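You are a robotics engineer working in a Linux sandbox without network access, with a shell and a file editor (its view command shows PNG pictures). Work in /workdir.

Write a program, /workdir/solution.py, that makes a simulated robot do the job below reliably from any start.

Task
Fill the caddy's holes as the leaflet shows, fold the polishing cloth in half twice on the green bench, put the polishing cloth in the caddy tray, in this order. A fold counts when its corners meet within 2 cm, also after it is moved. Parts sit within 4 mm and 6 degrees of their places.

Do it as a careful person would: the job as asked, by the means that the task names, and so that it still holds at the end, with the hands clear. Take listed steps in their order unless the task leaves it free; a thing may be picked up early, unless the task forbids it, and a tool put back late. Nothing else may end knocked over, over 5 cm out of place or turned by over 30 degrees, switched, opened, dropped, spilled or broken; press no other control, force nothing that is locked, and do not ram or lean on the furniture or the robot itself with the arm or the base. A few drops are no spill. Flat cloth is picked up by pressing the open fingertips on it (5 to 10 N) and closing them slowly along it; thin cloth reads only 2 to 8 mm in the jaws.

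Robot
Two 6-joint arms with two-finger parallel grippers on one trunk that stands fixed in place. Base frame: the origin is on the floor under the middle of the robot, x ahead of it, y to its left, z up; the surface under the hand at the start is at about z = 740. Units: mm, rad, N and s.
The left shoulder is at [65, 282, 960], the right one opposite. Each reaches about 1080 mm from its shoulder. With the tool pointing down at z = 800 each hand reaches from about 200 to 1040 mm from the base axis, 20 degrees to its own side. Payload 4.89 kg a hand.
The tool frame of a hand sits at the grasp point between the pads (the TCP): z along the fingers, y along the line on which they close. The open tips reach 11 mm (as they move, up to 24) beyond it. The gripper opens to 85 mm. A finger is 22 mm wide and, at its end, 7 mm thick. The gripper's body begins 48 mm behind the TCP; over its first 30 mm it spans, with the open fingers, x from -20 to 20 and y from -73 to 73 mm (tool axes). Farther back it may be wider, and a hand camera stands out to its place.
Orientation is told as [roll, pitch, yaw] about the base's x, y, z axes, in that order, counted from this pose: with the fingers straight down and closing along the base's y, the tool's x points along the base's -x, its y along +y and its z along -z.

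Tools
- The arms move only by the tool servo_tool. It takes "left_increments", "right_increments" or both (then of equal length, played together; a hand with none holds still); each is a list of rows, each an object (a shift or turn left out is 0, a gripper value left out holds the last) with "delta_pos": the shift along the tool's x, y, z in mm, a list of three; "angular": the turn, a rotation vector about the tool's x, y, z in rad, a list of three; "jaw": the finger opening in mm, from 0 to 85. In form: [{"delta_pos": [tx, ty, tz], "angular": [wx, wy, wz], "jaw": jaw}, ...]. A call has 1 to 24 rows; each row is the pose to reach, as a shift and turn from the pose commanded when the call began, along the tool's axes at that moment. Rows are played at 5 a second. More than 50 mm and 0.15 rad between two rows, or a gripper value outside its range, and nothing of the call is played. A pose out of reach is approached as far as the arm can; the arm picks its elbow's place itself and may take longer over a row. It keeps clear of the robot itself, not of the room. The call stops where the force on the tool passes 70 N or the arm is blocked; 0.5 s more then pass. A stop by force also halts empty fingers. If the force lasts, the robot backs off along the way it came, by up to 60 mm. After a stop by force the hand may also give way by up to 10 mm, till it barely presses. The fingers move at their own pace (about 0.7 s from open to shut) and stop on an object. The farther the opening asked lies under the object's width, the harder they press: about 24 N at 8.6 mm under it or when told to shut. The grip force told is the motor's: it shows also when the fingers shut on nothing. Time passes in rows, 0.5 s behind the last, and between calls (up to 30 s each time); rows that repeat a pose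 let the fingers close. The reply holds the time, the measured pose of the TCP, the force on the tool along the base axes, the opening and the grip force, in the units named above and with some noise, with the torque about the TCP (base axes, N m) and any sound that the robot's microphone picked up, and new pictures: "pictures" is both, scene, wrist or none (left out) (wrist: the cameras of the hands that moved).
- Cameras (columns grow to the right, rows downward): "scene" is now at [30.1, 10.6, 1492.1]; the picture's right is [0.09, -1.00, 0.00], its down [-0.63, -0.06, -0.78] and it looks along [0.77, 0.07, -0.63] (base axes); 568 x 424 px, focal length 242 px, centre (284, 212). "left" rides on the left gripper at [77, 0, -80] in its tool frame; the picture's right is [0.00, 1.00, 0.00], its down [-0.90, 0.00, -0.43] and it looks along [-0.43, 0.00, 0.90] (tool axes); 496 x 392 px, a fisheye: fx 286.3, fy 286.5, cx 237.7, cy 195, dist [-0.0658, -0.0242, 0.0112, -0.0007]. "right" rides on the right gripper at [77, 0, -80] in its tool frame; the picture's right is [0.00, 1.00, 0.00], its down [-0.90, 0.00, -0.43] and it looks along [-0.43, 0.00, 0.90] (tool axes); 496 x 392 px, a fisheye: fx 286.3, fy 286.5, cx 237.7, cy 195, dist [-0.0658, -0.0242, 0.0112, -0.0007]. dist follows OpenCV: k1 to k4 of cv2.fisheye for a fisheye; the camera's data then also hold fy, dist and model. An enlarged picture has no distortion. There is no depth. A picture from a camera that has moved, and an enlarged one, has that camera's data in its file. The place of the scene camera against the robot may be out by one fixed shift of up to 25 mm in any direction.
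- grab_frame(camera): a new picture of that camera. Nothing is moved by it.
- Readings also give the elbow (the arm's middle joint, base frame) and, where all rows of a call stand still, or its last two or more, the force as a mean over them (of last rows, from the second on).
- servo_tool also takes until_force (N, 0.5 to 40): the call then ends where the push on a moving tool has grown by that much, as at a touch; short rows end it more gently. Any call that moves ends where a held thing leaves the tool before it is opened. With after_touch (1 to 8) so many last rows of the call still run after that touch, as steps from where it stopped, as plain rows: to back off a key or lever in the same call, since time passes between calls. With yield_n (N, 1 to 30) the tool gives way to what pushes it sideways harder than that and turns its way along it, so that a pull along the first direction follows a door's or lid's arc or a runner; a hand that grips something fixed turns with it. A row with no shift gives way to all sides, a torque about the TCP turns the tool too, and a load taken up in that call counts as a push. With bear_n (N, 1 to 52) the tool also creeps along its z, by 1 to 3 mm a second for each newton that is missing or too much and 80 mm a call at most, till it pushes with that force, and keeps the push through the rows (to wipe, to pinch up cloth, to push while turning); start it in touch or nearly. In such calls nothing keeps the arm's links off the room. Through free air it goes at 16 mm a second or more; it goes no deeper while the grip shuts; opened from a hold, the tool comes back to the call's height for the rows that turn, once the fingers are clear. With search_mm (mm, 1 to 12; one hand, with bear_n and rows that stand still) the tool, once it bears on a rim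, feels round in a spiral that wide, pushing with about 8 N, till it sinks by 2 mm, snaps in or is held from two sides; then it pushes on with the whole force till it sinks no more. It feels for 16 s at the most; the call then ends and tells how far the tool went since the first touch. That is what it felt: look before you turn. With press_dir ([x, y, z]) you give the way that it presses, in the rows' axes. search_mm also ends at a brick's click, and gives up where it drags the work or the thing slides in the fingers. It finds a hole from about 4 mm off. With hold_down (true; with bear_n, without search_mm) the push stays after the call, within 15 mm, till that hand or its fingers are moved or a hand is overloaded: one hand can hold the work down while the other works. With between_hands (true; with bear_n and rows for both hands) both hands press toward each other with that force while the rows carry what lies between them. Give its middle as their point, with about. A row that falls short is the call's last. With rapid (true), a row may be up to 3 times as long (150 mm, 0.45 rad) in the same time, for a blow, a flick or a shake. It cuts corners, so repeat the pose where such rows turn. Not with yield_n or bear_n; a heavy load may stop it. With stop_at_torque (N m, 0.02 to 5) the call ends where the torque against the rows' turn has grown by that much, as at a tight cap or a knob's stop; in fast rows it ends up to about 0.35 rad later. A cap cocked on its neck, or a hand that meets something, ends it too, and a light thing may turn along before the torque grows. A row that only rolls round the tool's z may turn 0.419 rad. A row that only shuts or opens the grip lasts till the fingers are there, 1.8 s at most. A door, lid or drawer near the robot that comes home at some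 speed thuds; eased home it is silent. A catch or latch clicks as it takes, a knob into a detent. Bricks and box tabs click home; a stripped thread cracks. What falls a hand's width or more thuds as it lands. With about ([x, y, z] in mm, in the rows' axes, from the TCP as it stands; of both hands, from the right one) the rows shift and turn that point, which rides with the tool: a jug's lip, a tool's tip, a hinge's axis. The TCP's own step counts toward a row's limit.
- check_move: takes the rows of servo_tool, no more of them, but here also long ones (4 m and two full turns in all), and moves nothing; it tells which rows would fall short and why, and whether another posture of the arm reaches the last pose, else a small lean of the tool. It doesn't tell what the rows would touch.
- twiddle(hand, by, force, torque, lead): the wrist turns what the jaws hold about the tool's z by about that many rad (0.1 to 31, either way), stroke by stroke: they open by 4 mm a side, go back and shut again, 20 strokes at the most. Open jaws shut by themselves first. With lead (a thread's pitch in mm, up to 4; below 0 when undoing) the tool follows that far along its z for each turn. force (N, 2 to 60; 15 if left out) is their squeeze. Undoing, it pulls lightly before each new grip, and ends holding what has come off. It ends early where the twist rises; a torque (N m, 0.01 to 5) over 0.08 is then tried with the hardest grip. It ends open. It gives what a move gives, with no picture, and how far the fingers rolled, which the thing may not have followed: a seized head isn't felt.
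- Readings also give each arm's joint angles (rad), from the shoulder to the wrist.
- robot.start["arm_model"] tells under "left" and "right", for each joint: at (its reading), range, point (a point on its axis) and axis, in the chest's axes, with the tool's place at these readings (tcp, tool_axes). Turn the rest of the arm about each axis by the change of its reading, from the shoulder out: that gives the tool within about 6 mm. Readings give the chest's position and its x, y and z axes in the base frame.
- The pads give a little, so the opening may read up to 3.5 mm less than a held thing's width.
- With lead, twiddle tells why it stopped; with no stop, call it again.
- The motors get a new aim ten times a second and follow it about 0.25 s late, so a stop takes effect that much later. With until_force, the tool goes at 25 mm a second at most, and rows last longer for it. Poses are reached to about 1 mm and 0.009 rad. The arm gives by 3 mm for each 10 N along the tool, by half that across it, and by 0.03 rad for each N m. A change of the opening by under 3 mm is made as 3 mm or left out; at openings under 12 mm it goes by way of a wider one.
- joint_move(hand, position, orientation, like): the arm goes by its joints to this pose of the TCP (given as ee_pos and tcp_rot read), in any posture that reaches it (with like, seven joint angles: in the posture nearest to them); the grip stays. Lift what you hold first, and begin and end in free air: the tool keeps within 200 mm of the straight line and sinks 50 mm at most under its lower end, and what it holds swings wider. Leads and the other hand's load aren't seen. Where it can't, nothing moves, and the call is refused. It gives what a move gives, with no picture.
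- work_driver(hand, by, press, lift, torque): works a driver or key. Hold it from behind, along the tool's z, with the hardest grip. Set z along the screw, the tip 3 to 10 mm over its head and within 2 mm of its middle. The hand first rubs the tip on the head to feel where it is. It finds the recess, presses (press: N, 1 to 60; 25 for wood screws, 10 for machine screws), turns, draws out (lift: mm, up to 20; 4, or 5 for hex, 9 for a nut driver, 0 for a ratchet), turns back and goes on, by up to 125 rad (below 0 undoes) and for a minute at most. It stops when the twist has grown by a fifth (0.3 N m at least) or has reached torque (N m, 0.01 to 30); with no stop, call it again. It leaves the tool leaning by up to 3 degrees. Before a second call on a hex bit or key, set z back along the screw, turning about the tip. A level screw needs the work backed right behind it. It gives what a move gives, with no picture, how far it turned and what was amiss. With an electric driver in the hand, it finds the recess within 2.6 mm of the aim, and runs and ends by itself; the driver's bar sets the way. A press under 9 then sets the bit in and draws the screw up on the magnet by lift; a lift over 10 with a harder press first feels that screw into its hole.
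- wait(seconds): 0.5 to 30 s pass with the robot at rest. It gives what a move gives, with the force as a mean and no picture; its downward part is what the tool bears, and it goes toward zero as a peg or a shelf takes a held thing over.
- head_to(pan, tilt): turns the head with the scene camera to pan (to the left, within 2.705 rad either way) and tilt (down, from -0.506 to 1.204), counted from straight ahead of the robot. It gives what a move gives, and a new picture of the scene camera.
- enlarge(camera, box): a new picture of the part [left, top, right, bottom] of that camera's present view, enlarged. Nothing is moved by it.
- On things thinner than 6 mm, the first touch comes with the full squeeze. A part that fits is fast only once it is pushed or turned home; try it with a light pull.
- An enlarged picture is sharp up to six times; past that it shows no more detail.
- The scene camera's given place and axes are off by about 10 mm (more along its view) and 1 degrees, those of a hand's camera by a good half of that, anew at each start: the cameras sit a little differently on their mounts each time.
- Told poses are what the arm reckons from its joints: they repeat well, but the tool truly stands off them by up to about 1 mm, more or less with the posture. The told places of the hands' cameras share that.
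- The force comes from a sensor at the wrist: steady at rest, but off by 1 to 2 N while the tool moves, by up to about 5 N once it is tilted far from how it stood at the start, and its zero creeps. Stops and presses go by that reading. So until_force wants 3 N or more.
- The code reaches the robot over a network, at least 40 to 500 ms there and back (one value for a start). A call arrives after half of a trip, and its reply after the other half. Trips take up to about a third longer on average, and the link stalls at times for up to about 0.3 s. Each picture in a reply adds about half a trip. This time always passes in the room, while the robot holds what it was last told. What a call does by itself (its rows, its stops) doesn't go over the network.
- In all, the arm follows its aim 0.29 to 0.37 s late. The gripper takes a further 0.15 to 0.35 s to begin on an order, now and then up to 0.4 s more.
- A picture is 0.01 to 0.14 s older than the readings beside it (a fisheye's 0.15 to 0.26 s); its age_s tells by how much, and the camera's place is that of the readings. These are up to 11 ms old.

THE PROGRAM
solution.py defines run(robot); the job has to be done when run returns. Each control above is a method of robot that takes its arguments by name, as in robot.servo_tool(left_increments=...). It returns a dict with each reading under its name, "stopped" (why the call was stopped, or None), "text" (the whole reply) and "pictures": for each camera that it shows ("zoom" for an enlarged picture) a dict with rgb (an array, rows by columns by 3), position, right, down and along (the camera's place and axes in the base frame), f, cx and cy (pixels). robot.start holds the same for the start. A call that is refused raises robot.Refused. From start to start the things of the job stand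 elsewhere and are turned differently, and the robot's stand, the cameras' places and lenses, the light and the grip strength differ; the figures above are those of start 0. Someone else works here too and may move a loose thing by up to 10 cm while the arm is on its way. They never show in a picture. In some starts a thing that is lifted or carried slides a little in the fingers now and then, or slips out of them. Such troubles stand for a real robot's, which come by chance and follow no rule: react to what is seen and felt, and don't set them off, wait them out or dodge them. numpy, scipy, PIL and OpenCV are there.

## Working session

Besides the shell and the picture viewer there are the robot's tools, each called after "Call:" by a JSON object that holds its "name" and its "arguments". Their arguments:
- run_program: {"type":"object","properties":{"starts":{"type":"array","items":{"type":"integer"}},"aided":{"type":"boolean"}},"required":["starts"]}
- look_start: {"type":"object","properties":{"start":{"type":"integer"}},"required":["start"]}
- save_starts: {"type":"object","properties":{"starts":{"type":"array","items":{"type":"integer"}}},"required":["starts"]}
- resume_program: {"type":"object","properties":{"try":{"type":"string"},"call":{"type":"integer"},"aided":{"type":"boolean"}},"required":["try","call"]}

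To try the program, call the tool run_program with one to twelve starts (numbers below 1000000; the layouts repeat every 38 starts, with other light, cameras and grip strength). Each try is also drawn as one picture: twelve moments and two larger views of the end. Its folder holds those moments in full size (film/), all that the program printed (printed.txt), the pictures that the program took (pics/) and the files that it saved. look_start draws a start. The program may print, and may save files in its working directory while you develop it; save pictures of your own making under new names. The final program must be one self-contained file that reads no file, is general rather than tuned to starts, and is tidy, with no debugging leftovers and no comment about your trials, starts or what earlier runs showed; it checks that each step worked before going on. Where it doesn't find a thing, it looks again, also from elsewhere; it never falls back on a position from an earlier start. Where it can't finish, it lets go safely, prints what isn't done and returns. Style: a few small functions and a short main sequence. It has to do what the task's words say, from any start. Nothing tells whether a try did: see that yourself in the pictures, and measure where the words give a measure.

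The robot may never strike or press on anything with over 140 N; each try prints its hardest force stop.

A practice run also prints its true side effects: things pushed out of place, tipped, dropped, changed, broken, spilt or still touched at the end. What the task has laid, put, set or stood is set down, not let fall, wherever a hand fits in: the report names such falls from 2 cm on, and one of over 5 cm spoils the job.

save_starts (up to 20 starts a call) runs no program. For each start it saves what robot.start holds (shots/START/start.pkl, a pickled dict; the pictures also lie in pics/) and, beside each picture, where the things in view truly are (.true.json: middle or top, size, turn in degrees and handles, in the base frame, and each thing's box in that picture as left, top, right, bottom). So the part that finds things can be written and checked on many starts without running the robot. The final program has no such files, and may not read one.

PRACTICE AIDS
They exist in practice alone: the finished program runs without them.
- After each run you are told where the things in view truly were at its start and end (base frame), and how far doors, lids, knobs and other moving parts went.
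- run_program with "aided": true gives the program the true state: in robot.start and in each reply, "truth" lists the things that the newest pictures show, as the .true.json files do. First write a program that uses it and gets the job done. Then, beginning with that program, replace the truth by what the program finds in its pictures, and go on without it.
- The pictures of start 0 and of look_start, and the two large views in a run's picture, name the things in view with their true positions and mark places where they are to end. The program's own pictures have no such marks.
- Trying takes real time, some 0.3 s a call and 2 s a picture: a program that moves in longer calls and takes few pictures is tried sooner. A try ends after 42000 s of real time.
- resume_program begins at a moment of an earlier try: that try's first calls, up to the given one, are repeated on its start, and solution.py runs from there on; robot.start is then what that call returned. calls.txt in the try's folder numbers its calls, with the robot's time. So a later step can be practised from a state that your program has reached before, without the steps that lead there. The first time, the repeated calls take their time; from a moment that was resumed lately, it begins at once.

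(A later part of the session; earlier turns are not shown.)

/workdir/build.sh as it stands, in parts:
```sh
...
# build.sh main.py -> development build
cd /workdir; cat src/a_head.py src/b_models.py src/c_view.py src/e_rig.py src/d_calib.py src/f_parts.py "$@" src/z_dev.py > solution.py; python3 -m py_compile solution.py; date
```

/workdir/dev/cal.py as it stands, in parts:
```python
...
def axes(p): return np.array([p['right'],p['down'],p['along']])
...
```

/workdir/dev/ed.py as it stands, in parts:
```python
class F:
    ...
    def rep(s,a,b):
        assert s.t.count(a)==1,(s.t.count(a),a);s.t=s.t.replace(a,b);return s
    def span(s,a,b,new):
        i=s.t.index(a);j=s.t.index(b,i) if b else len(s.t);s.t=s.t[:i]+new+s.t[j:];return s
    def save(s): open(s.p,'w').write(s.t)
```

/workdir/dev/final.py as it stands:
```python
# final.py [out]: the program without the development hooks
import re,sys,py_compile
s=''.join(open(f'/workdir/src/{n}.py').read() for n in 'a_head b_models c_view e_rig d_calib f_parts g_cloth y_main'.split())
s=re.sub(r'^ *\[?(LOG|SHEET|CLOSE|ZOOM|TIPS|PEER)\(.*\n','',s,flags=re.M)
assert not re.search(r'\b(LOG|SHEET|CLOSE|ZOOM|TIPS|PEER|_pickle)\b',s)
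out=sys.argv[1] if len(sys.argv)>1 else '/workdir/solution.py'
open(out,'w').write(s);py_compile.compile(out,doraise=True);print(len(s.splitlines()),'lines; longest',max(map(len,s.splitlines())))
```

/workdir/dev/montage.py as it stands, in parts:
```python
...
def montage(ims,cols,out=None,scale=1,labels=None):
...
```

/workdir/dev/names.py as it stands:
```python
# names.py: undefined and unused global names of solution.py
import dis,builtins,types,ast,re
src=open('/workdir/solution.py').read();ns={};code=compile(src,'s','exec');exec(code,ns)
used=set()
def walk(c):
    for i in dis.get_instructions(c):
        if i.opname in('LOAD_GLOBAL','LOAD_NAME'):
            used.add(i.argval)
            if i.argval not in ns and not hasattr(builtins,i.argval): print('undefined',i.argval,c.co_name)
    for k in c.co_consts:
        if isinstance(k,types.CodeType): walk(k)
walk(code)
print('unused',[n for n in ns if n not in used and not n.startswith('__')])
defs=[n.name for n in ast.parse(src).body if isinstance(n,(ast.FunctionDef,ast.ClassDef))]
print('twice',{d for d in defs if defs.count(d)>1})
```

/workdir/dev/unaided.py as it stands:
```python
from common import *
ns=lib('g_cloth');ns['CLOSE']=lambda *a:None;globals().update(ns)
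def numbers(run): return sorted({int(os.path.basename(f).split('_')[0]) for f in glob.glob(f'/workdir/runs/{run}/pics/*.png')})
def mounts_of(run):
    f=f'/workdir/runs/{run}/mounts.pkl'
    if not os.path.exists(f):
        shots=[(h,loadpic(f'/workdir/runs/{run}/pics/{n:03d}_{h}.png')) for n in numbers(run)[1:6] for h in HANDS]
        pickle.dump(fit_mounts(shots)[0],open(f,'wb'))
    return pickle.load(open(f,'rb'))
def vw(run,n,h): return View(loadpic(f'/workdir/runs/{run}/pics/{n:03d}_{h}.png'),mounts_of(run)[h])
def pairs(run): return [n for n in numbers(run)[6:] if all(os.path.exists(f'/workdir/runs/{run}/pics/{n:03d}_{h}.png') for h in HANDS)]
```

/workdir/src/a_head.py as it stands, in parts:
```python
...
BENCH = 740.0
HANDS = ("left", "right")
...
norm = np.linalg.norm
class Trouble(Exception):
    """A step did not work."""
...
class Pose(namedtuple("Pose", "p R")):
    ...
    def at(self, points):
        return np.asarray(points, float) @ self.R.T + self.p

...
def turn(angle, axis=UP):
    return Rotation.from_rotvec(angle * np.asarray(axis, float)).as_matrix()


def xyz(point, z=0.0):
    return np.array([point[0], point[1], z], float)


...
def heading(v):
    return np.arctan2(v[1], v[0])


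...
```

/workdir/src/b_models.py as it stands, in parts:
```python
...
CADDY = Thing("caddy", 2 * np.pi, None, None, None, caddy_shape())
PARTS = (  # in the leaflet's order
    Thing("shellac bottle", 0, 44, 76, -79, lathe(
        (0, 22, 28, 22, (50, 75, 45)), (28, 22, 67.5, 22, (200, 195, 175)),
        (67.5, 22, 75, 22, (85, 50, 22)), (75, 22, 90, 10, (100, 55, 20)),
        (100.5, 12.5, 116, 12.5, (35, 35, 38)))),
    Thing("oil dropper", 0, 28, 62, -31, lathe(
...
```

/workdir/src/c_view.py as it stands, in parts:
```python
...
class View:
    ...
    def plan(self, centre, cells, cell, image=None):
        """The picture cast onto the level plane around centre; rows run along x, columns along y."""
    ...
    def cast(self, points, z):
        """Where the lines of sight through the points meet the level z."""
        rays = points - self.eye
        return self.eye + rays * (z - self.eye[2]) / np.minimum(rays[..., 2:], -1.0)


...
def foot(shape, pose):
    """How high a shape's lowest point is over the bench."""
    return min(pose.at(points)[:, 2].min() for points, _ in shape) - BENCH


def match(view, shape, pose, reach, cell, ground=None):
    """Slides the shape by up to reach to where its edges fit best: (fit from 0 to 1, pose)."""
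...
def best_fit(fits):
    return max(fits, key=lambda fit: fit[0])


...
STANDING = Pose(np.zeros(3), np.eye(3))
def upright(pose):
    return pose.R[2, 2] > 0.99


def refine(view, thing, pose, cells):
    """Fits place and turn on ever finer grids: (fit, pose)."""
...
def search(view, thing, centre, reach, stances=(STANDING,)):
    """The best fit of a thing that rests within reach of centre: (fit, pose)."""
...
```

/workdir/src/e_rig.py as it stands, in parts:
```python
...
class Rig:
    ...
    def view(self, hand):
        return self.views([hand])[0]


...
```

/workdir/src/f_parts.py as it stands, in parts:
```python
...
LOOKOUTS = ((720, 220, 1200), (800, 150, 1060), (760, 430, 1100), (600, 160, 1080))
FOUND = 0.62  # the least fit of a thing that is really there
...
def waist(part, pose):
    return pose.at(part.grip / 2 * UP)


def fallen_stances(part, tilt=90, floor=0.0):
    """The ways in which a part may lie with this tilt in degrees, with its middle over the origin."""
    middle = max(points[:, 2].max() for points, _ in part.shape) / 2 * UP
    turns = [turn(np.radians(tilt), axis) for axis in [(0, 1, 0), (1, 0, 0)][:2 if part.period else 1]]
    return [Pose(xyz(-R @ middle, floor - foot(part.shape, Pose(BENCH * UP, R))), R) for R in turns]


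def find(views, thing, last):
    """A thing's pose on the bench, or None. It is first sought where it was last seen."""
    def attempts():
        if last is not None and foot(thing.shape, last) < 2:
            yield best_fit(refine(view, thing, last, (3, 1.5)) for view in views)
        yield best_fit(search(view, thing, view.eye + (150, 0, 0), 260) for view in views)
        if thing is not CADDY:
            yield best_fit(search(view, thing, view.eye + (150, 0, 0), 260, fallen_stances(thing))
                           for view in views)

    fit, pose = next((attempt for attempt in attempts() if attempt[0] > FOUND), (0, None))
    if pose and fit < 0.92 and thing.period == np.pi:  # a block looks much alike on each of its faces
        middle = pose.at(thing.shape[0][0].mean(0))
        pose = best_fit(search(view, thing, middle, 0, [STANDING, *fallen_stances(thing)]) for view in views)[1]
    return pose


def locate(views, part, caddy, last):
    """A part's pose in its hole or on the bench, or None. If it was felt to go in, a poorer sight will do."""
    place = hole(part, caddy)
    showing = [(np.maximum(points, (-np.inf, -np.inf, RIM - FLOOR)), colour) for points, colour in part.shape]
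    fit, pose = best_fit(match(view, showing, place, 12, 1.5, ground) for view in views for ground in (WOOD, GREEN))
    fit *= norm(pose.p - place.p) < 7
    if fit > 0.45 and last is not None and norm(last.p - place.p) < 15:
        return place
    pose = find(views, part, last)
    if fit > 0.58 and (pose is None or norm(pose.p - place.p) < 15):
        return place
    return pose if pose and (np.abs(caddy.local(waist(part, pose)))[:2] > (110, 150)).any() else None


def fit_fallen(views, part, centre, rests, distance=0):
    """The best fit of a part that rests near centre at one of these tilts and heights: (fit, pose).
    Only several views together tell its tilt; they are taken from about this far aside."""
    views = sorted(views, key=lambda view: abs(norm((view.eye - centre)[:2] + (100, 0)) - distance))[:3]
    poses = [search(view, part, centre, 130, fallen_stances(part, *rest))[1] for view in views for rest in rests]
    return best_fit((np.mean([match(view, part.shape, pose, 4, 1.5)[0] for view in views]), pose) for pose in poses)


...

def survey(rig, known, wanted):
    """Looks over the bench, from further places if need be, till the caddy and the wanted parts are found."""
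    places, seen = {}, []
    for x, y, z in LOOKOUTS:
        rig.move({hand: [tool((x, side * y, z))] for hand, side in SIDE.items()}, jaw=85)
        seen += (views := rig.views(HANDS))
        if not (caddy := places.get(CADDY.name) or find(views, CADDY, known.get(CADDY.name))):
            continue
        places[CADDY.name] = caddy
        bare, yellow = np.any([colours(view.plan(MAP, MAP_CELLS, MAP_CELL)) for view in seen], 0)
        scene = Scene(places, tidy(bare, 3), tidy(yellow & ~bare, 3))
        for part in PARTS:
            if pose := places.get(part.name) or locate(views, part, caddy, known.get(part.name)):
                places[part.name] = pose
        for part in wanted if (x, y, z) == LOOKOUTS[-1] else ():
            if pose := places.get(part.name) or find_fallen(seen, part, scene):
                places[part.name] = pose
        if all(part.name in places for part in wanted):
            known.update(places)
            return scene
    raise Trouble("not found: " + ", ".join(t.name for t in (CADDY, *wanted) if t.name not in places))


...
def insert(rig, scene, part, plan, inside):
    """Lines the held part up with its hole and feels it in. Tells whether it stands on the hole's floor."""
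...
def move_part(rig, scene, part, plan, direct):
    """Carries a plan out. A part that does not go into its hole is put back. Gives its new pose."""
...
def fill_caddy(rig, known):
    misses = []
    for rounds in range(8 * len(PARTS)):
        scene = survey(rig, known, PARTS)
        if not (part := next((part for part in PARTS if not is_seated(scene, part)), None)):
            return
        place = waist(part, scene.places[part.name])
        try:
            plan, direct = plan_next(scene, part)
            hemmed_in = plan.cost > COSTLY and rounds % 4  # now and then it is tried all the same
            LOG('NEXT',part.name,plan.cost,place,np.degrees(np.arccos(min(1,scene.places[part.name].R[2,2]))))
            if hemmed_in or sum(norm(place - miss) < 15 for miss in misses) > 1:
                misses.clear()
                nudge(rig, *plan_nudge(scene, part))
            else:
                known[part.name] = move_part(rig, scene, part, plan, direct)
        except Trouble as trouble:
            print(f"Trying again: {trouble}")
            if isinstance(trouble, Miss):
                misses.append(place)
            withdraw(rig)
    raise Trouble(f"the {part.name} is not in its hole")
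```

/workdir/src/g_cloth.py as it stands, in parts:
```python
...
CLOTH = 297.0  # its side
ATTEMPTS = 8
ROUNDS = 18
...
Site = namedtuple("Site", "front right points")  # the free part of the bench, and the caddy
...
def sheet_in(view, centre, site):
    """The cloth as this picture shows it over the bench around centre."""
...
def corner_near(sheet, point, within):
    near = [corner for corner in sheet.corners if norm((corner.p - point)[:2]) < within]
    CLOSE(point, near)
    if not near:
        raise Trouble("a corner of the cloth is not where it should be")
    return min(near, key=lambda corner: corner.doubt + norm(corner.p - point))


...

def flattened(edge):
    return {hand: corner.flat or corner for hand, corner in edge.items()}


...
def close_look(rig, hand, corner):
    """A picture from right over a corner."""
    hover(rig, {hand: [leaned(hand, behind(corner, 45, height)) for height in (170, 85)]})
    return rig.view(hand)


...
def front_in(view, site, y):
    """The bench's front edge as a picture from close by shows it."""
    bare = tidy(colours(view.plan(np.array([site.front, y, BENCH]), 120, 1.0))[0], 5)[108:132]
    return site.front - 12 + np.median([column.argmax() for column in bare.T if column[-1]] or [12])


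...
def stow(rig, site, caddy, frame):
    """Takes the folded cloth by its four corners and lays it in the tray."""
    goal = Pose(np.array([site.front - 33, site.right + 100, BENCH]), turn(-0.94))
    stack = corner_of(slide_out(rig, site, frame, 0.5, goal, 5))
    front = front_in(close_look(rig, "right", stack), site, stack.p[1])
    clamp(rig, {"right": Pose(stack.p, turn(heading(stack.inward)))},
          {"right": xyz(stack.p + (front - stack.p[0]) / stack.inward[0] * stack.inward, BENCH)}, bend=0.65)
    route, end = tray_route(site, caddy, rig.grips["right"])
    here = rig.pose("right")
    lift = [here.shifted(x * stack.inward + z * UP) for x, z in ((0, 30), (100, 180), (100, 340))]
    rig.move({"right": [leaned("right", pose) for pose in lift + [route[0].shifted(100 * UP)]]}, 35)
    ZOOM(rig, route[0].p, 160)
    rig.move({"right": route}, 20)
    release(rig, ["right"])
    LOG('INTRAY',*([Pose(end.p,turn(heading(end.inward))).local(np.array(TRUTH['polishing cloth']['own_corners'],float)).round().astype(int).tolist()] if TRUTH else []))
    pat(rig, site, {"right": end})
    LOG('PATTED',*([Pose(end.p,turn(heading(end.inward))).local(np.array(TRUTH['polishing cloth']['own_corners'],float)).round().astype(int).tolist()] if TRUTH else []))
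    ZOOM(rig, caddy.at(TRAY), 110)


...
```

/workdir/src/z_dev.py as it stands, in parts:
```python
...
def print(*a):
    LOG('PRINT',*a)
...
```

View /workdir/view/a.png

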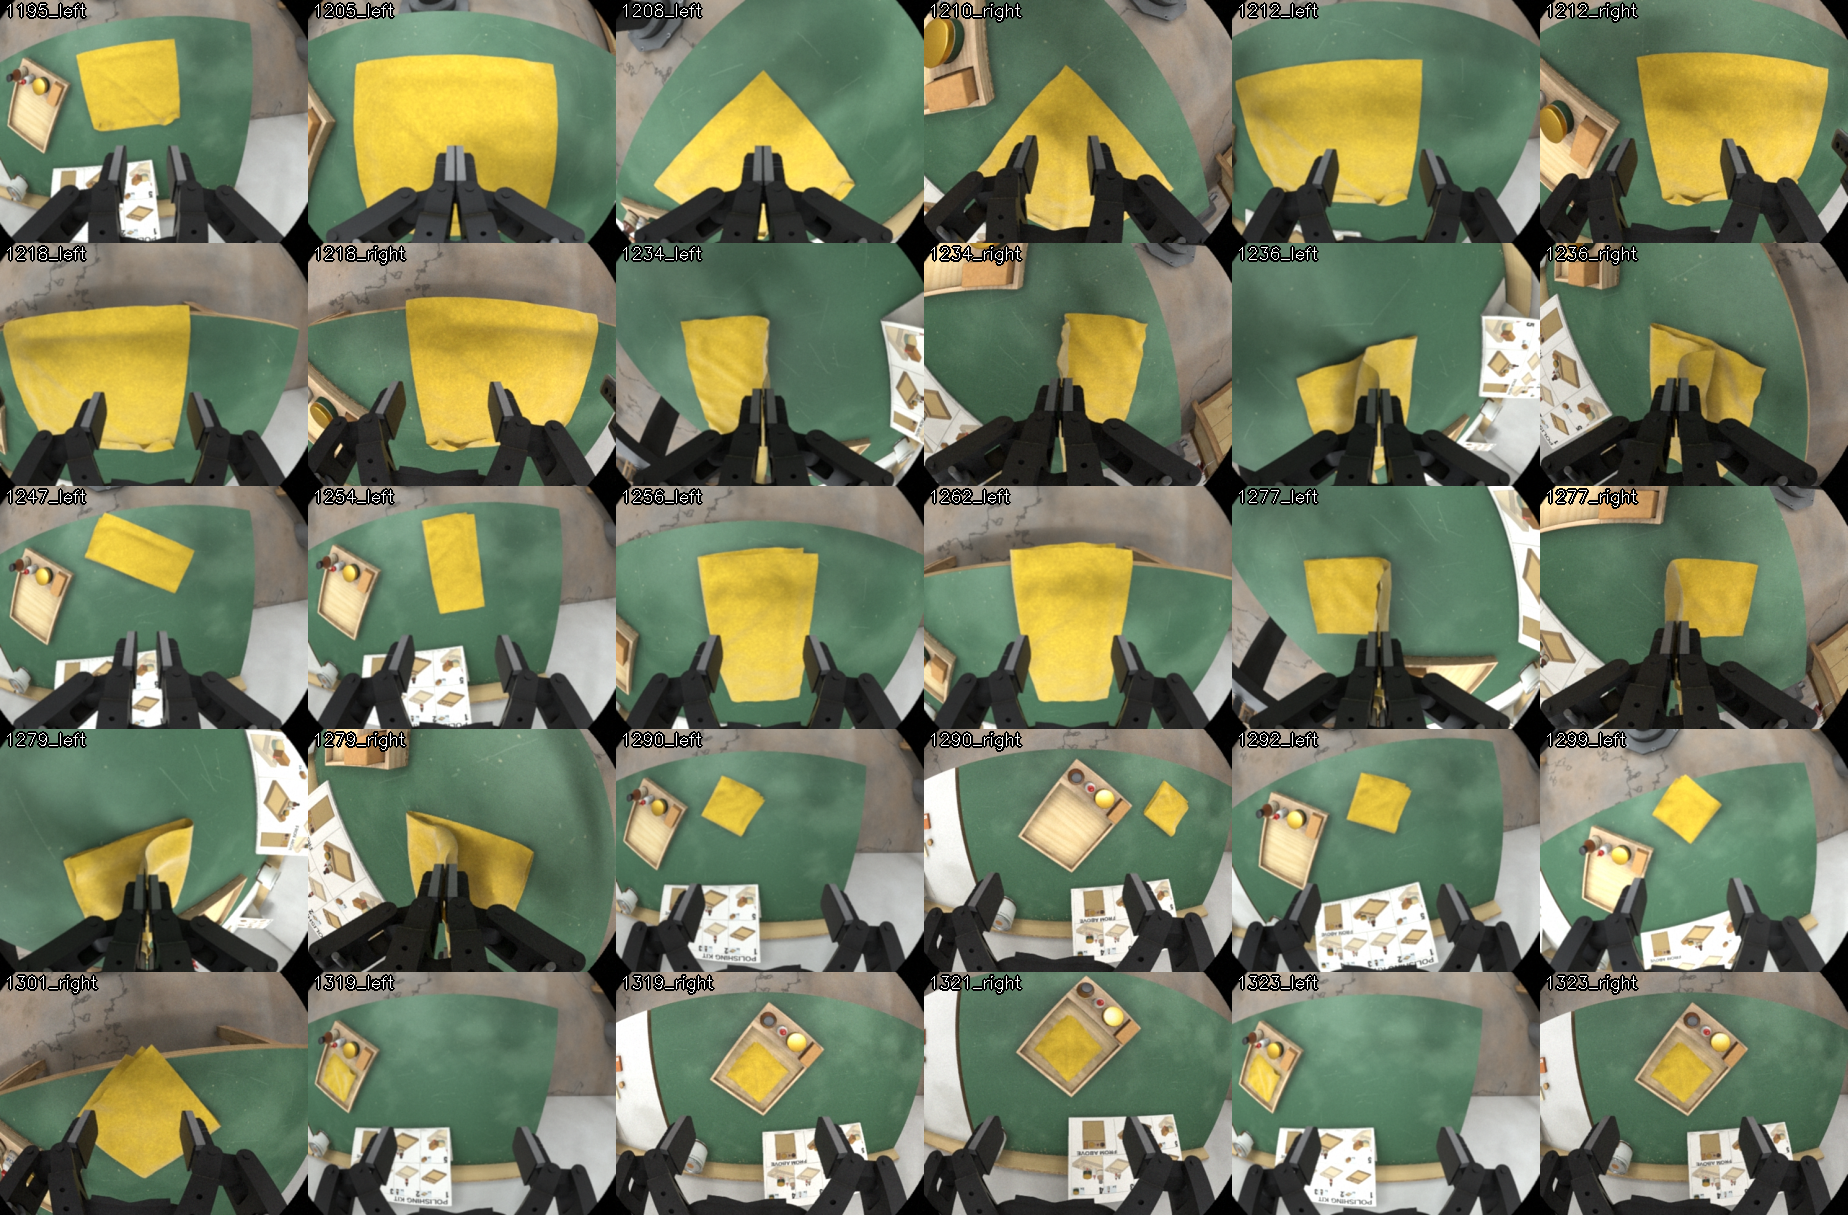

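```bash
cd /workdir; cp src/f_parts.py old/f_parts_v8.py; cp src/g_cloth.py old/g_cloth_v8.py; python3 - <<'E'
import sys;sys.path.insert(0,'dev');from ed import F
F('f_parts.py').span('def find(views','def locate','''def joint_fit(views, thing, pose):
    return np.mean([match(view, thing.shape, pose, 4, 1.5)[0] for view in views])


def find(views, thing, last):
    """A thing's pose on the bench, or None. It is first sought where it was last seen.
    From one place alone, a fallen part can look like a standing one."""
    def attempts():
        if last is not None and foot(thing.shape, last) < 2:
            yield [refine(view, thing, last, (3, 1.5)) for view in views]
        yield [search(view, thing, view.eye + (150, 0, 0), 260) for view in views]
        if thing is not CADDY:
            yield [search(view, thing, view.eye + (150, 0, 0), 260, fallen_stances(thing)) for view in views]

    def agreed(fits):
        return [(fit if thing is CADDY else joint_fit(views, thing, pose), pose) for fit, pose in fits if fit > FOUND]

    fit, pose = 0, None
    for fits in attempts():
        fit, pose = best_fit([(fit, pose), *agreed(fits)])
        if fit > FOUND:
            break
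    if pose and fit < 0.92 and thing.period == np.pi:  # a block looks much alike on each of its faces
        middle = pose.at(thing.shape[0][0].mean(0))
        fits = [search(view, thing, middle, 0, [stance]) for view in views
                for stance in (STANDING, *fallen_stances(thing))]
        pose = best_fit([(fit, pose), *agreed(fits)])[1]
    return pose


''').rep('''    return best_fit((np.mean([match(view, part.shape, pose, 4, 1.5)[0] for view in views]), pose) for pose in poses)''','''    return best_fit((joint_fit(views, part, pose), pose) for pose in poses)''').save()
E
cat dev/ed.py; sed -n '/^def joint_fit/,/^def fit_fallen/p' src/f_parts.py
cat > dev/t1.py <<'E'
from unaided import *
import time
for run in ('125_start164','125_start170'):
    known={}
    for n in pairs(run)[:6]:
        V=[vw(run,n,h) for h in HANDS];t=time.time()
        c=known['c']=find(V,CADDY,known.get('c'))
        for part in PARTS:
            known[part.name]=p=locate(V,part,c,known.get(part.name))
        print(run,n,[None if known[p.name] is None else (waist(p,known[p.name]).round().tolist(),bool(upright(known[p.name])),round(float(joint_fit(V,p,known[p.name])),2)) for p in PARTS],round(time.time()-t,1))
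E
cd dev; python3 t1.py
```

```text
class F:
    def __init__(s,p): s.p='/workdir/src/'+p;s.t=open(s.p).read()
    def rep(s,a,b):
        assert s.t.count(a)==1,(s.t.count(a),a);s.t=s.t.replace(a,b);return s
    def span(s,a,b,new):
        i=s.t.index(a);j=s.t.index(b,i) if b else len(s.t);s.t=s.t[:i]+new+s.t[j:];return s
    def save(s): open(s.p,'w').write(s.t)
def joint_fit(views, thing, pose):
    return np.mean([match(view, thing.shape, pose, 4, 1.5)[0] for view in views])


def find(views, thing, last):
    """A thing's pose on the bench, or None. It is first sought where it was last seen.
    From one place alone, a fallen part can look like a standing one."""
    def attempts():
        if last is not None and foot(thing.shape, last) < 2:
            yield [refine(view, thing, last, (3, 1.5)) for view in views]
        yield [search(view, thing, view.eye + (150, 0, 0), 260) for view in views]
        if thing is not CADDY:
            yield [search(view, thing, view.eye + (150, 0, 0), 260, fallen_stances(thing)) for view in views]

    def agreed(fits):
        return [(fit if thing is CADDY else joint_fit(views, thing, pose), pose) for fit, pose in fits if fit > FOUND]

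    fit, pose = 0, None
    for fits in attempts():
        fit, pose = best_fit([(fit, pose), *agreed(fits)])
        if fit > FOUND:
            break
    if pose and fit < 0.92 and thing.period == np.pi:  # a block looks much alike on each of its faces
        middle = pose.at(thing.shape[0][0].mean(0))
        fits = [search(view, thing, middle, 0, [stance]) for view in views
                for stance in (STANDING, *fallen_stances(thing))]
        pose = best_fit([(fit, pose), *agreed(fits)])[1]
    return pose


def locate(views, part, caddy, last):
    """A part's pose in its hole or on the bench, or None. If it was felt to go in, a poorer sight will do."""
    place = hole(part, caddy)
    showing = [(np.maximum(points, (-np.inf, -np.inf, RIM - FLOOR)), colour) for points, colour in part.shape]
    fit, pose = best_fit(match(view, showing, place, 12, 1.5, ground) for view in views for ground in (WOOD, GREEN))
    fit *= norm(pose.p - place.p) < 7
    if fit > 0.45 and last is not None and norm(last.p - place.p) < 15:
        return place
    pose = find(views, part, last)
    if fit > 0.58 and (pose is None or norm(pose.p - place.p) < 15):
        return place
    return pose if pose and (np.abs(caddy.local(waist(part, pose)))[:2] > (110, 150)).any() else None


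def fit_fallen(views, part, centre, rests, distance=0):
125_start164 17 [([988.0, 119.0, 778.0], True, 0.87), ([878.0, 110.0, 771.0], True, 0.95), ([865.0, 246.0, 765.0], True, 0.91), ([862.0, 434.0, 762.0], True, 0.93)] 10.4
125_start164 42 [([684.0, -155.0, 784.0], True, 0.6), ([879.0, 112.0, 771.0], True, 0.96), ([865.0, 247.0, 765.0], True, 0.9), ([861.0, 435.0, 762.0], True, 0.93)] 9.0
125_start164 61 [([684.0, -156.0, 784.0], True, 0.61), ([887.0, 148.0, 754.0], False, 0.99), ([864.0, 246.0, 765.0], True, 0.91), ([861.0, 434.0, 762.0], True, 0.93)] 8.9
125_start164 72 [([684.0, -156.0, 784.0], True, 0.6), ([887.0, 148.0, 754.0], False, 0.98), ([865.0, 246.0, 765.0], True, 0.89), ([861.0, 434.0, 762.0], True, 0.93)] 0.8
125_start164 82 [([684.0, -156.0, 784.0], True, 0.6), ([887.0, 148.0, 754.0], False, 0.99), ([865.0, 246.0, 765.0], True, 0.9), ([861.0, 434.0, 762.0], True, 0.93)] 0.8
125_start164 91 [([684.0, -155.0, 784.0], True, 0.61), ([887.0, 148.0, 754.0], False, 0.98), ([865.0, 246.0, 765.0], True, 0.9), ([861.0, 434.0, 762.0], True, 0.93)] 0.8
125_start170 17 [([633.0, -64.0, 778.0], True, 0.83), ([773.0, 83.0, 771.0], True, 0.94), ([878.0, 43.0, 765.0], True, 0.9), ([875.0, 252.0, 762.0], True, 0.94)] 14.5
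125_start170 37 [([633.0, -63.0, 778.0], True, 0.84), ([772.0, 85.0, 771.0], True, 0.94), ([877.0, 42.0, 765.0], True, 0.9), ([875.0, 252.0, 762.0], True, 0.94)] 0.9
125_start170 62 [([765.0, -109.0, 784.0], True, 0.59), ([773.0, 83.0, 771.0], True, 0.94), ([878.0, 42.0, 765.0], True, 0.9), ([875.0, 252.0, 762.0], True, 0.94)] 10.5
125_start170 82 [([765.0, -108.0, 784.0], True, 0.58), ([807.0, -1.0, 754.0], False, 0.95), ([877.0, 42.0, 765.0], True, 0.9), ([874.0, 252.0, 762.0], True, 0.94)] 9.9
125_start170 92 [([765.0, -108.0, 784.0], True, 0.57), ([807.0, 0.0, 754.0], False, 0.96), ([877.0, 42.0, 765.0], True, 0.89), ([875.0, 252.0, 762.0], True, 0.94)] 0.9
125_start170 102 [([765.0, -109.0, 784.0], True, 0.57), ([807.0, -0.0, 754.0], False, 0.96), ([877.0, 43.0, 765.0], True, 0.9), ([875.0, 253.0, 762.0], True, 0.94)] 1.0
```

```bash
cd /workdir/dev; cat > notch.py <<'E'
from unaided import *
import ast
G={'125_start163':16.4,'125_start165':7.1,'125_start166':8.7,'125_start167':11,'125_start168':9.3,'125_start169':16,'125_start171':10.3,'125_start172':28.6}
g=lambda C:max(np.linalg.norm(p-q) for p in C for q in C)
rows=[]
for d in sorted(sum([glob.glob(f'/workdir/runs/{r}_start*') for r in sys.argv[1:]],[])):
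    run=d.split('/')[-1]
    if os.path.exists(d+'/log.txt'):
        s=open(d+'/log.txt').read()
        if 'STOWED' not in s: continue
        gap=g(np.array(ast.literal_eval(re.findall(r'cloth (\[\[.*?\]\])',s)[-1]),float))
    else: gap=G.get(run,-1)
    if run in('125_start164','125_start170'): continue
    N=numbers(run);P=pairs(run);pic=None
    for n in N[::-1]:
        f=f'{d}/pics/{n:03d}_right.json'
        if n not in P and os.path.exists(f):
            j=json.load(open(f))
            if j['position'][2]<960 and j['position'][0]<640 and j['along'][2]<-.7: pic=n;break
    rows.append((gap,run,pic))
pickle.dump(rows,open('notch.pkl','wb'))
ims=[];L=[]
for gap,run,n in sorted(rows):
    v=vw(run,n,'right');c=v.cast(v.eye+v.axes[2]*100,744)
    sh=sheet_in(v,xyz(c,744),Site(c[0]+40,0,None));tip=sh.outline[sh.outline[:,0].argmin()]
    ims.append(v.plan(tip+(25,0,0),90,.5)[...,::-1]);L.append(f'{run[:3]}/{run[-3:]} {gap:.0f}')
montage(ims,10,'/workdir/view/a.png',1,L)
E
python3 notch.py 104 105 114 116 125
```

```text
(no output)
```

View /workdir/view/a.png

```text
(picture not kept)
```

```bash
cd /workdir/dev; cat > notch2.py <<'E'
from unaided import *
rows=pickle.load(open('notch.pkl','rb'))
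def fray(outline,tip,inward,a):
    near=outline[norm(outline-tip,axis=1)<40]
    p,q=(near[(near@(turn(s*a)@inward)).argmin()] for s in(-1,1));return norm(p-q)
for gap,run,n in sorted(rows):
    v=vw(run,n,'right');c=v.cast(v.eye+v.axes[2]*100,744)
    sh=sheet_in(v,xyz(c,742),Site(c[0]+40,0,None));tip=sh.outline[sh.outline[:,0].argmin()]
    k=corner_near(sh,tip,25);o=sh.outline;near=o[norm(o-k.p,axis=1)<40][:,:2].astype(np.float32)
    hull=cv2.convexHull(near);i=norm(o-k.p,axis=1).argmin();P=o.take(i+np.arange(-35,36),0,mode='wrap')[:,:2]
    dep=np.array([cv2.pointPolygonTest(hull,tuple(map(float,p)),True) for p in P])
    print(run,f'{gap:5.1f} doubt {k.doubt:4.0f} notch {dep.max():4.1f} at {dep.argmax()-35:3d}',[int(round(fray(o,k.p,k.inward,np.radians(a)))) for a in (15,20,25,30,35)],round(np.degrees(heading(k.inward))))
E
python3 notch2.py
```

```text
104_start127  -1.0 doubt   20 notch  1.1 at  27 [4, 4, 4, 7, 15] -4
104_start128  -1.0 doubt    2 notch  0.7 at  22 [2, 2, 3, 4, 5] -9
104_start129  -1.0 doubt    2 notch  0.9 at  20 [2, 3, 5, 5, 6] -7
104_start130  -1.0 doubt   15 notch  1.3 at  21 [7, 8, 9, 9, 9] -5
104_start131  -1.0 doubt    5 notch  0.8 at -23 [3, 3, 6, 6, 7] -9
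104_start132  -1.0 doubt    0 notch  1.6 at  15 [2, 2, 4, 5, 5] -7
104_start133  -1.0 doubt    2 notch  1.2 at  17 [1, 4, 7, 8, 8] -8
104_start134  -1.0 doubt    0 notch  0.5 at -18 [2, 2, 3, 4, 4] -8
104_start135  -1.0 doubt    0 notch  0.4 at   9 [2, 2, 3, 4, 5] -11
104_start136  -1.0 doubt   29 notch  1.0 at  11 [1, 1, 3, 18, 18] -19
114_start149   6.4 doubt   17 notch  0.5 at  28 [6, 7, 8, 8, 10] -12
116_start156   6.6 doubt    0 notch  1.1 at  23 [2, 2, 4, 4, 5] -7
125_start165   7.1 doubt   14 notch  1.2 at  14 [6, 7, 8, 8, 8] -6
116_start152   7.3 doubt    0 notch  0.8 at -30 [2, 2, 2, 4, 4] -10
105_start147   7.8 doubt   22 notch  0.7 at  25 [7, 7, 8, 8, 10] -1
116_start158   8.1 doubt   12 notch  0.8 at -17 [5, 6, 6, 8, 8] -13
125_start166   8.7 doubt    2 notch  0.5 at -24 [2, 3, 3, 4, 6] -11
116_start159   8.7 doubt   22 notch  1.3 at  18 [6, 6, 8, 8, 8] -6
105_start148   8.8 doubt   12 notch  0.7 at  27 [2, 7, 8, 8, 9] -12
125_start168   9.3 doubt    3 notch  1.3 at  21 [1, 4, 4, 4, 9] -6
125_start171  10.3 doubt   11 notch  0.4 at  28 [2, 3, 4, 7, 9] -3
116_start153  10.5 doubt    5 notch  0.8 at -26 [2, 3, 3, 4, 4] -10
116_start154  10.8 doubt   36 notch  1.6 at  -8 [2, 4, 15, 17, 20] 1
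125_start167  11.0 doubt   15 notch  0.6 at  34 [2, 2, 4, 5, 13] -11
116_start151  11.4 doubt    8 notch  0.9 at  19 [2, 2, 3, 7, 10] -4
116_start155  12.2 doubt   42 notch  0.7 at -12 [8, 9, 10, 10, 12] -15
105_start142  12.7 doubt    0 notch  0.7 at -15 [2, 2, 5, 5, 5] -9
105_start146  12.8 doubt    0 notch  0.6 at -10 [2, 2, 3, 3, 3] -10
105_start144  13.6 doubt   13 notch  1.8 at  17 [6, 6, 8, 9, 9] -5
116_start161  13.9 doubt   11 notch  0.6 at  26 [4, 6, 6, 7, 8] -10
105_start138  15.2 doubt   10 notch  0.9 at  29 [4, 5, 7, 7, 9] -11
105_start143  15.3 doubt    0 notch  1.4 at  28 [1, 2, 3, 3, 4] -9
105_start137  15.8 doubt   11 notch  1.4 at  27 [2, 2, 9, 9, 9] -4
125_start169  16.0 doubt    4 notch  1.1 at  29 [2, 5, 6, 7, 7] -9
125_start163  16.4 doubt   10 notch  0.9 at -21 [2, 4, 4, 5, 8] -10
105_start139  17.5 doubt    4 notch  0.6 at  14 [3, 3, 6, 6, 6] -9
105_start145  18.0 doubt    0 notch  1.2 at  27 [2, 2, 4, 4, 4] -7
114_start150  18.0 doubt    0 notch  1.4 at  18 [2, 2, 4, 4, 4] -6
116_start160  21.1 doubt   16 notch  1.5 at  23 [6, 6, 7, 8, 10] -8
105_start140  21.8 doubt   16 notch  0.2 at  16 [2, 3, 4, 5, 5] -5
105_start141  23.1 doubt   35 notch  2.5 at  26 [4, 6, 17, 20, 21] 8
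125_start172  28.6 doubt   25 notch  3.9 at  26 [1, 2, 2, 14, 47] -24
```

```bash
cd /workdir; python3 - <<'E'
import sys;sys.path.insert(0,'dev');from ed import F
F('f_parts.py').rep('''def survey(rig, known, wanted):''','''def survey(rig, known, wanted, first=0):''').rep('''    for x, y, z in LOOKOUTS:
''','''    for count, (x, y, z) in enumerate(np.roll(LOOKOUTS, -first, 0), 1):
''').rep('''wanted if (x, y, z) == LOOKOUTS[-1] else ()''','''wanted if count == len(LOOKOUTS) else ()''').rep('''    misses = []
    for rounds in range(8 * len(PARTS)):
        scene = survey(rig, known, PARTS)
''','''    misses, in_a_row = [], 0
    for rounds in range(8 * len(PARTS)):
        scene = survey(rig, known, PARTS, in_a_row // 2)
''').rep('''                known[part.name] = move_part(rig, scene, part, plan, direct)
''','''                known[part.name], in_a_row = move_part(rig, scene, part, plan, direct), 0
''').rep('''                misses.append(place)
''','''                misses.append(place)
                known[part.name], in_a_row = None, in_a_row + 1
''').save()
F('g_cloth.py').rep('ATTEMPTS = 8','ATTEMPTS = 12').rep('''def flattened(edge):''','''def notch(sheet, point):
    """The depth of the deepest notch in the outline near a point. Corners that lie staggered leave one."""
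    near = sheet.outline.take(norm(sheet.outline - point, axis=1).argmin() + np.arange(-40, 41), 0, mode="wrap")
    hull = cv2.convexHull(near[:, :2].astype(np.float32))
    return max(cv2.pointPolygonTest(hull, spot, True) for spot in near[:, :2].tolist())


def flattened(edge):''').rep('''    front = front_in(close_look(rig, "right", stack), site, stack.p[1])
''','''    view = close_look(rig, "right", stack)
    LOG('NOTCH',notch(sheet_in(view, xyz(stack.p, BENCH + 2), site), stack.p))
    if notch(sheet_in(view, xyz(stack.p, BENCH + 2), site), stack.p) > 2.2:
        raise Trouble("the cloth's corners do not meet")
    front = front_in(view, site, stack.p[1])
''').save()
E
cd dev; cat > notch3.py <<'E'
from unaided import *
rows=pickle.load(open('notch.pkl','rb'));out=[]
for gap,run,n in sorted(rows):
    v=vw(run,n,'right');c=v.cast(v.eye+v.axes[2]*100,744)
    sh=sheet_in(v,xyz(c,742),Site(c[0]+40,0,None));tip=sh.outline[sh.outline[:,0].argmin()]
    site=Site(550 if tip[0]<545 else 600,0,None);site=site._replace(front=front_in(v,site,tip[1]))
    out.append(f'{run[-3:]} g{gap:.0f} '+'/'.join(f'{notch(sheet_in(v,xyz(tip+d,742),site),xyz(tip+d,740)):.1f}' for d in((0,0,0),(-5,4,0),(-5,-4,0))))
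print(' | '.join(out))
E
python3 notch3.py; cd ..; python3 dev/final.py; python3 dev/names.py
```

```text
127 g-1 1.0/0.8/1.1 | 128 g-1 0.7/0.9/0.9 | 129 g-1 0.9/0.9/0.9 | 130 g-1 1.2/1.2/1.2 | 131 g-1 1.0/1.0/1.3 | 132 g-1 1.3/1.2/1.5 | 133 g-1 1.0/1.0/1.0 | 134 g-1 0.5/0.5/0.5 | 135 g-1 0.6/0.6/0.6 | 136 g-1 0.7/0.7/0.7 | 149 g6 0.6/0.5/0.7 | 156 g7 1.3/1.3/1.4 | 165 g7 0.9/0.9/0.9 | 152 g7 0.8/0.9/0.9 | 147 g8 0.7/0.7/0.9 | 158 g8 0.8/0.8/0.8 | 166 g9 0.4/0.4/0.4 | 159 g9 1.6/1.6/1.6 | 148 g9 0.9/0.8/1.1 | 168 g9 1.4/1.4/1.5 | 171 g10 0.3/0.3/0.3 | 153 g10 1.0/1.0/1.0 | 154 g11 1.4/1.4/1.4 | 167 g11 0.8/0.7/0.9 | 151 g11 1.1/1.0/1.1 | 155 g12 0.7/0.7/0.7 | 142 g13 0.7/0.7/0.7 | 146 g13 0.6/0.6/0.6 | 144 g14 1.8/1.8/1.9 | 161 g14 0.7/0.7/0.7 | 138 g15 1.0/1.0/1.0 | 143 g15 1.4/1.3/1.6 | 137 g16 1.6/1.5/1.7 | 169 g16 1.2/1.0/1.4 | 163 g16 0.8/0.9/0.9 | 139 g17 0.6/0.6/0.6 | 145 g18 1.3/1.2/1.4 | 150 g18 1.1/1.0/1.3 | 160 g21 2.1/1.9/2.1 | 140 g22 0.3/0.3/0.3 | 141 g23 2.0/1.6/2.3 | 172 g29 3.7/3.7/3.7
1640 lines; longest 120
unused ['run']
twice set()
```

```bash
cd /workdir; sed -i 's/site), stack.p) > 2.2:/site), stack.p) > 1.9:/' src/g_cloth.py; python3 dev/final.py; grep -n "> 1.9" solution.py; cp solution.py old/final_3.py
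```

```text
1640 lines; longest 120
1566:    if notch(sheet_in(view, xyz(stack.p, BENCH + 2), site), stack.p) > 1.9:
```

Call:
{"name": "run_program", "arguments": {"starts": [164,170], "aided": false}}

```text
start 164: the program ran to its end; ended at 1499 s after 489 calls; force stops 2, the hardest at 96 N; side effects: none; picture: runs/126_start164/film.png
truly, at the start (base frame, mm): polishing caddy middle [785.0, -68.0, 754.0], turned 95.0 degrees; shellac bottle middle [989.0, 117.0, 798.0], turned 68.0 degrees; oil dropper middle [878.0, 110.0, 791.0], turned 128.0 degrees; beeswax jar middle [865.0, 245.0, 767.0], turned 105.0 degrees; cork block middle [863.0, 433.0, 762.0], turned 144.0 degrees; polishing cloth middle [726.0, 307.0, 762.0], its own corners [[700.0, 401.0, 741.0], [776.0, 313.0, 741.0], [674.0, 205.0, 741.0], [718.0, 225.0, 774.0]], 19% lying open; green bench top [928.0, 80.0, 740.0], turned -90.0 degrees; caddy tray top [824.0, -65.0, 746.0], turned 95.0 degrees
truly, at the end (base frame, mm): polishing caddy middle [786.0, -68.0, 754.0], turned 95.0 degrees; shellac bottle middle [685.0, -156.0, 804.0], turned 42.0 degrees; oil dropper middle [681.0, -108.0, 797.0], turned 72.0 degrees; beeswax jar middle [675.0, -53.0, 773.0], turned 65.0 degrees; cork block middle [671.0, 5.0, 768.0], turned 95.0 degrees; polishing cloth middle [824.0, -75.0, 751.0], its own corners [[756.0, -143.0, 750.0], [759.0, -141.0, 750.0], [758.0, -143.0, 753.0], [761.0, -139.0, 753.0]], 25% lying open; green bench top [928.0, 80.0, 740.0], turned -90.0 degrees; caddy tray top [825.0, -65.0, 746.0], turned 95.0 degrees
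Trying again: stopped in row 4 (right hand): the force on the tool passed its limit at 96 N (the readings are from after the stop) (hand on the other arm); the commanded pose is now the measured one
Trying again: the cloth is out of reach

start 170: the program ran to its end; ended at 785 s after 287 calls; force stops 0; side effects: none; picture: runs/126_start170/film.png
truly, at the start (base frame, mm): polishing caddy middle [825.0, -229.0, 754.0], turned -11.0 degrees; shellac bottle middle [635.0, -62.0, 798.0], turned -150.0 degrees; oil dropper middle [773.0, 85.0, 791.0], turned 130.0 degrees; beeswax jar middle [878.0, 44.0, 767.0], turned 39.0 degrees; cork block middle [876.0, 253.0, 762.0], turned -138.0 degrees; polishing cloth middle [649.0, 223.0, 760.0], its own corners [[610.0, 324.0, 741.0], [693.0, 234.0, 741.0], [606.0, 121.0, 741.0], [632.0, 142.0, 764.0]], 17% lying open; green bench top [878.0, 30.0, 740.0], turned -90.0 degrees; caddy tray top [817.0, -267.0, 746.0], turned -11.0 degrees
truly, at the end (base frame, mm): polishing caddy middle [825.0, -229.0, 754.0], turned -11.0 degrees; shellac bottle middle [766.0, -108.0, 804.0], turned -145.0 degrees; oil dropper middle [813.0, -118.0, 797.0], turned 103.0 degrees; beeswax jar middle [868.0, -128.0, 773.0], turned 47.0 degrees; cork block middle [926.0, -137.0, 768.0], turned 169.0 degrees; polishing cloth middle [813.0, -274.0, 749.0], its own corners [[762.0, -189.0, 748.0], [767.0, -190.0, 746.0], [762.0, -193.0, 749.0], [760.0, -194.0, 748.0]], 27% lying open; green bench top [878.0, 30.0, 740.0], turned -90.0 degrees; caddy tray top [817.0, -267.0, 746.0], turned -11.0 degrees
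Trying again: the oil dropper has slipped from the jaws
Trying again: stopped in row 5 (right hand): the held thing left the tool; the commanded pose is now the measured one
```

```bash
cd /workdir; cat runs/126_start164/printed.txt; grep -n -v "servo_tool$" runs/126_start164/calls.txt | head -20; ls runs/126_start164/film; cd dev; cat > t2.py <<'E'
from unaided import *
run=sys.argv[1];N=numbers(run);P=pairs(run);print(len(N),P);lo,hi=int(sys.argv[2]),int(sys.argv[3])
fs=[f for n in N if lo<=n<=hi for f in sorted(glob.glob(f'/workdir/runs/{run}/pics/{n:03d}_*.png'))]
print(len(fs))
montage(fs,8,'/workdir/view/a.png',.48,[os.path.basename(f)[:-4] for f in fs])
E
python3 t2.py 126_start164 110 400
```

```text
Trying again: stopped in row 4 (right hand): the force on the tool passed its limit at 96 N (the readings are from after the stop) (hand on the other arm); the commanded pose is now the measured one
Trying again: the cloth is out of reach
383:383 1195.3 s check_move
384:384 1195.6 s check_move
385:385 1196.0 s check_move
386:386 1196.5 s check_move
387:387 1196.9 s check_move
429:429 1316.2 s check_move
430:430 1316.5 s check_move
431:431 1316.9 s check_move
467:467 1425.7 s check_move
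00_0s.png
01_50s.png
02_89s.png
03_150s.png
04_215s.png
05_339s.png
06_477s.png
07_672s.png
08_893s.png
09_1104s.png
10_1294s.png
11_1499s.png
96 [17, 42, 67, 91, 114, 116, 293, 349, 430, 436, 455, 457, 498, 501, 512, 542, 546]
52
```

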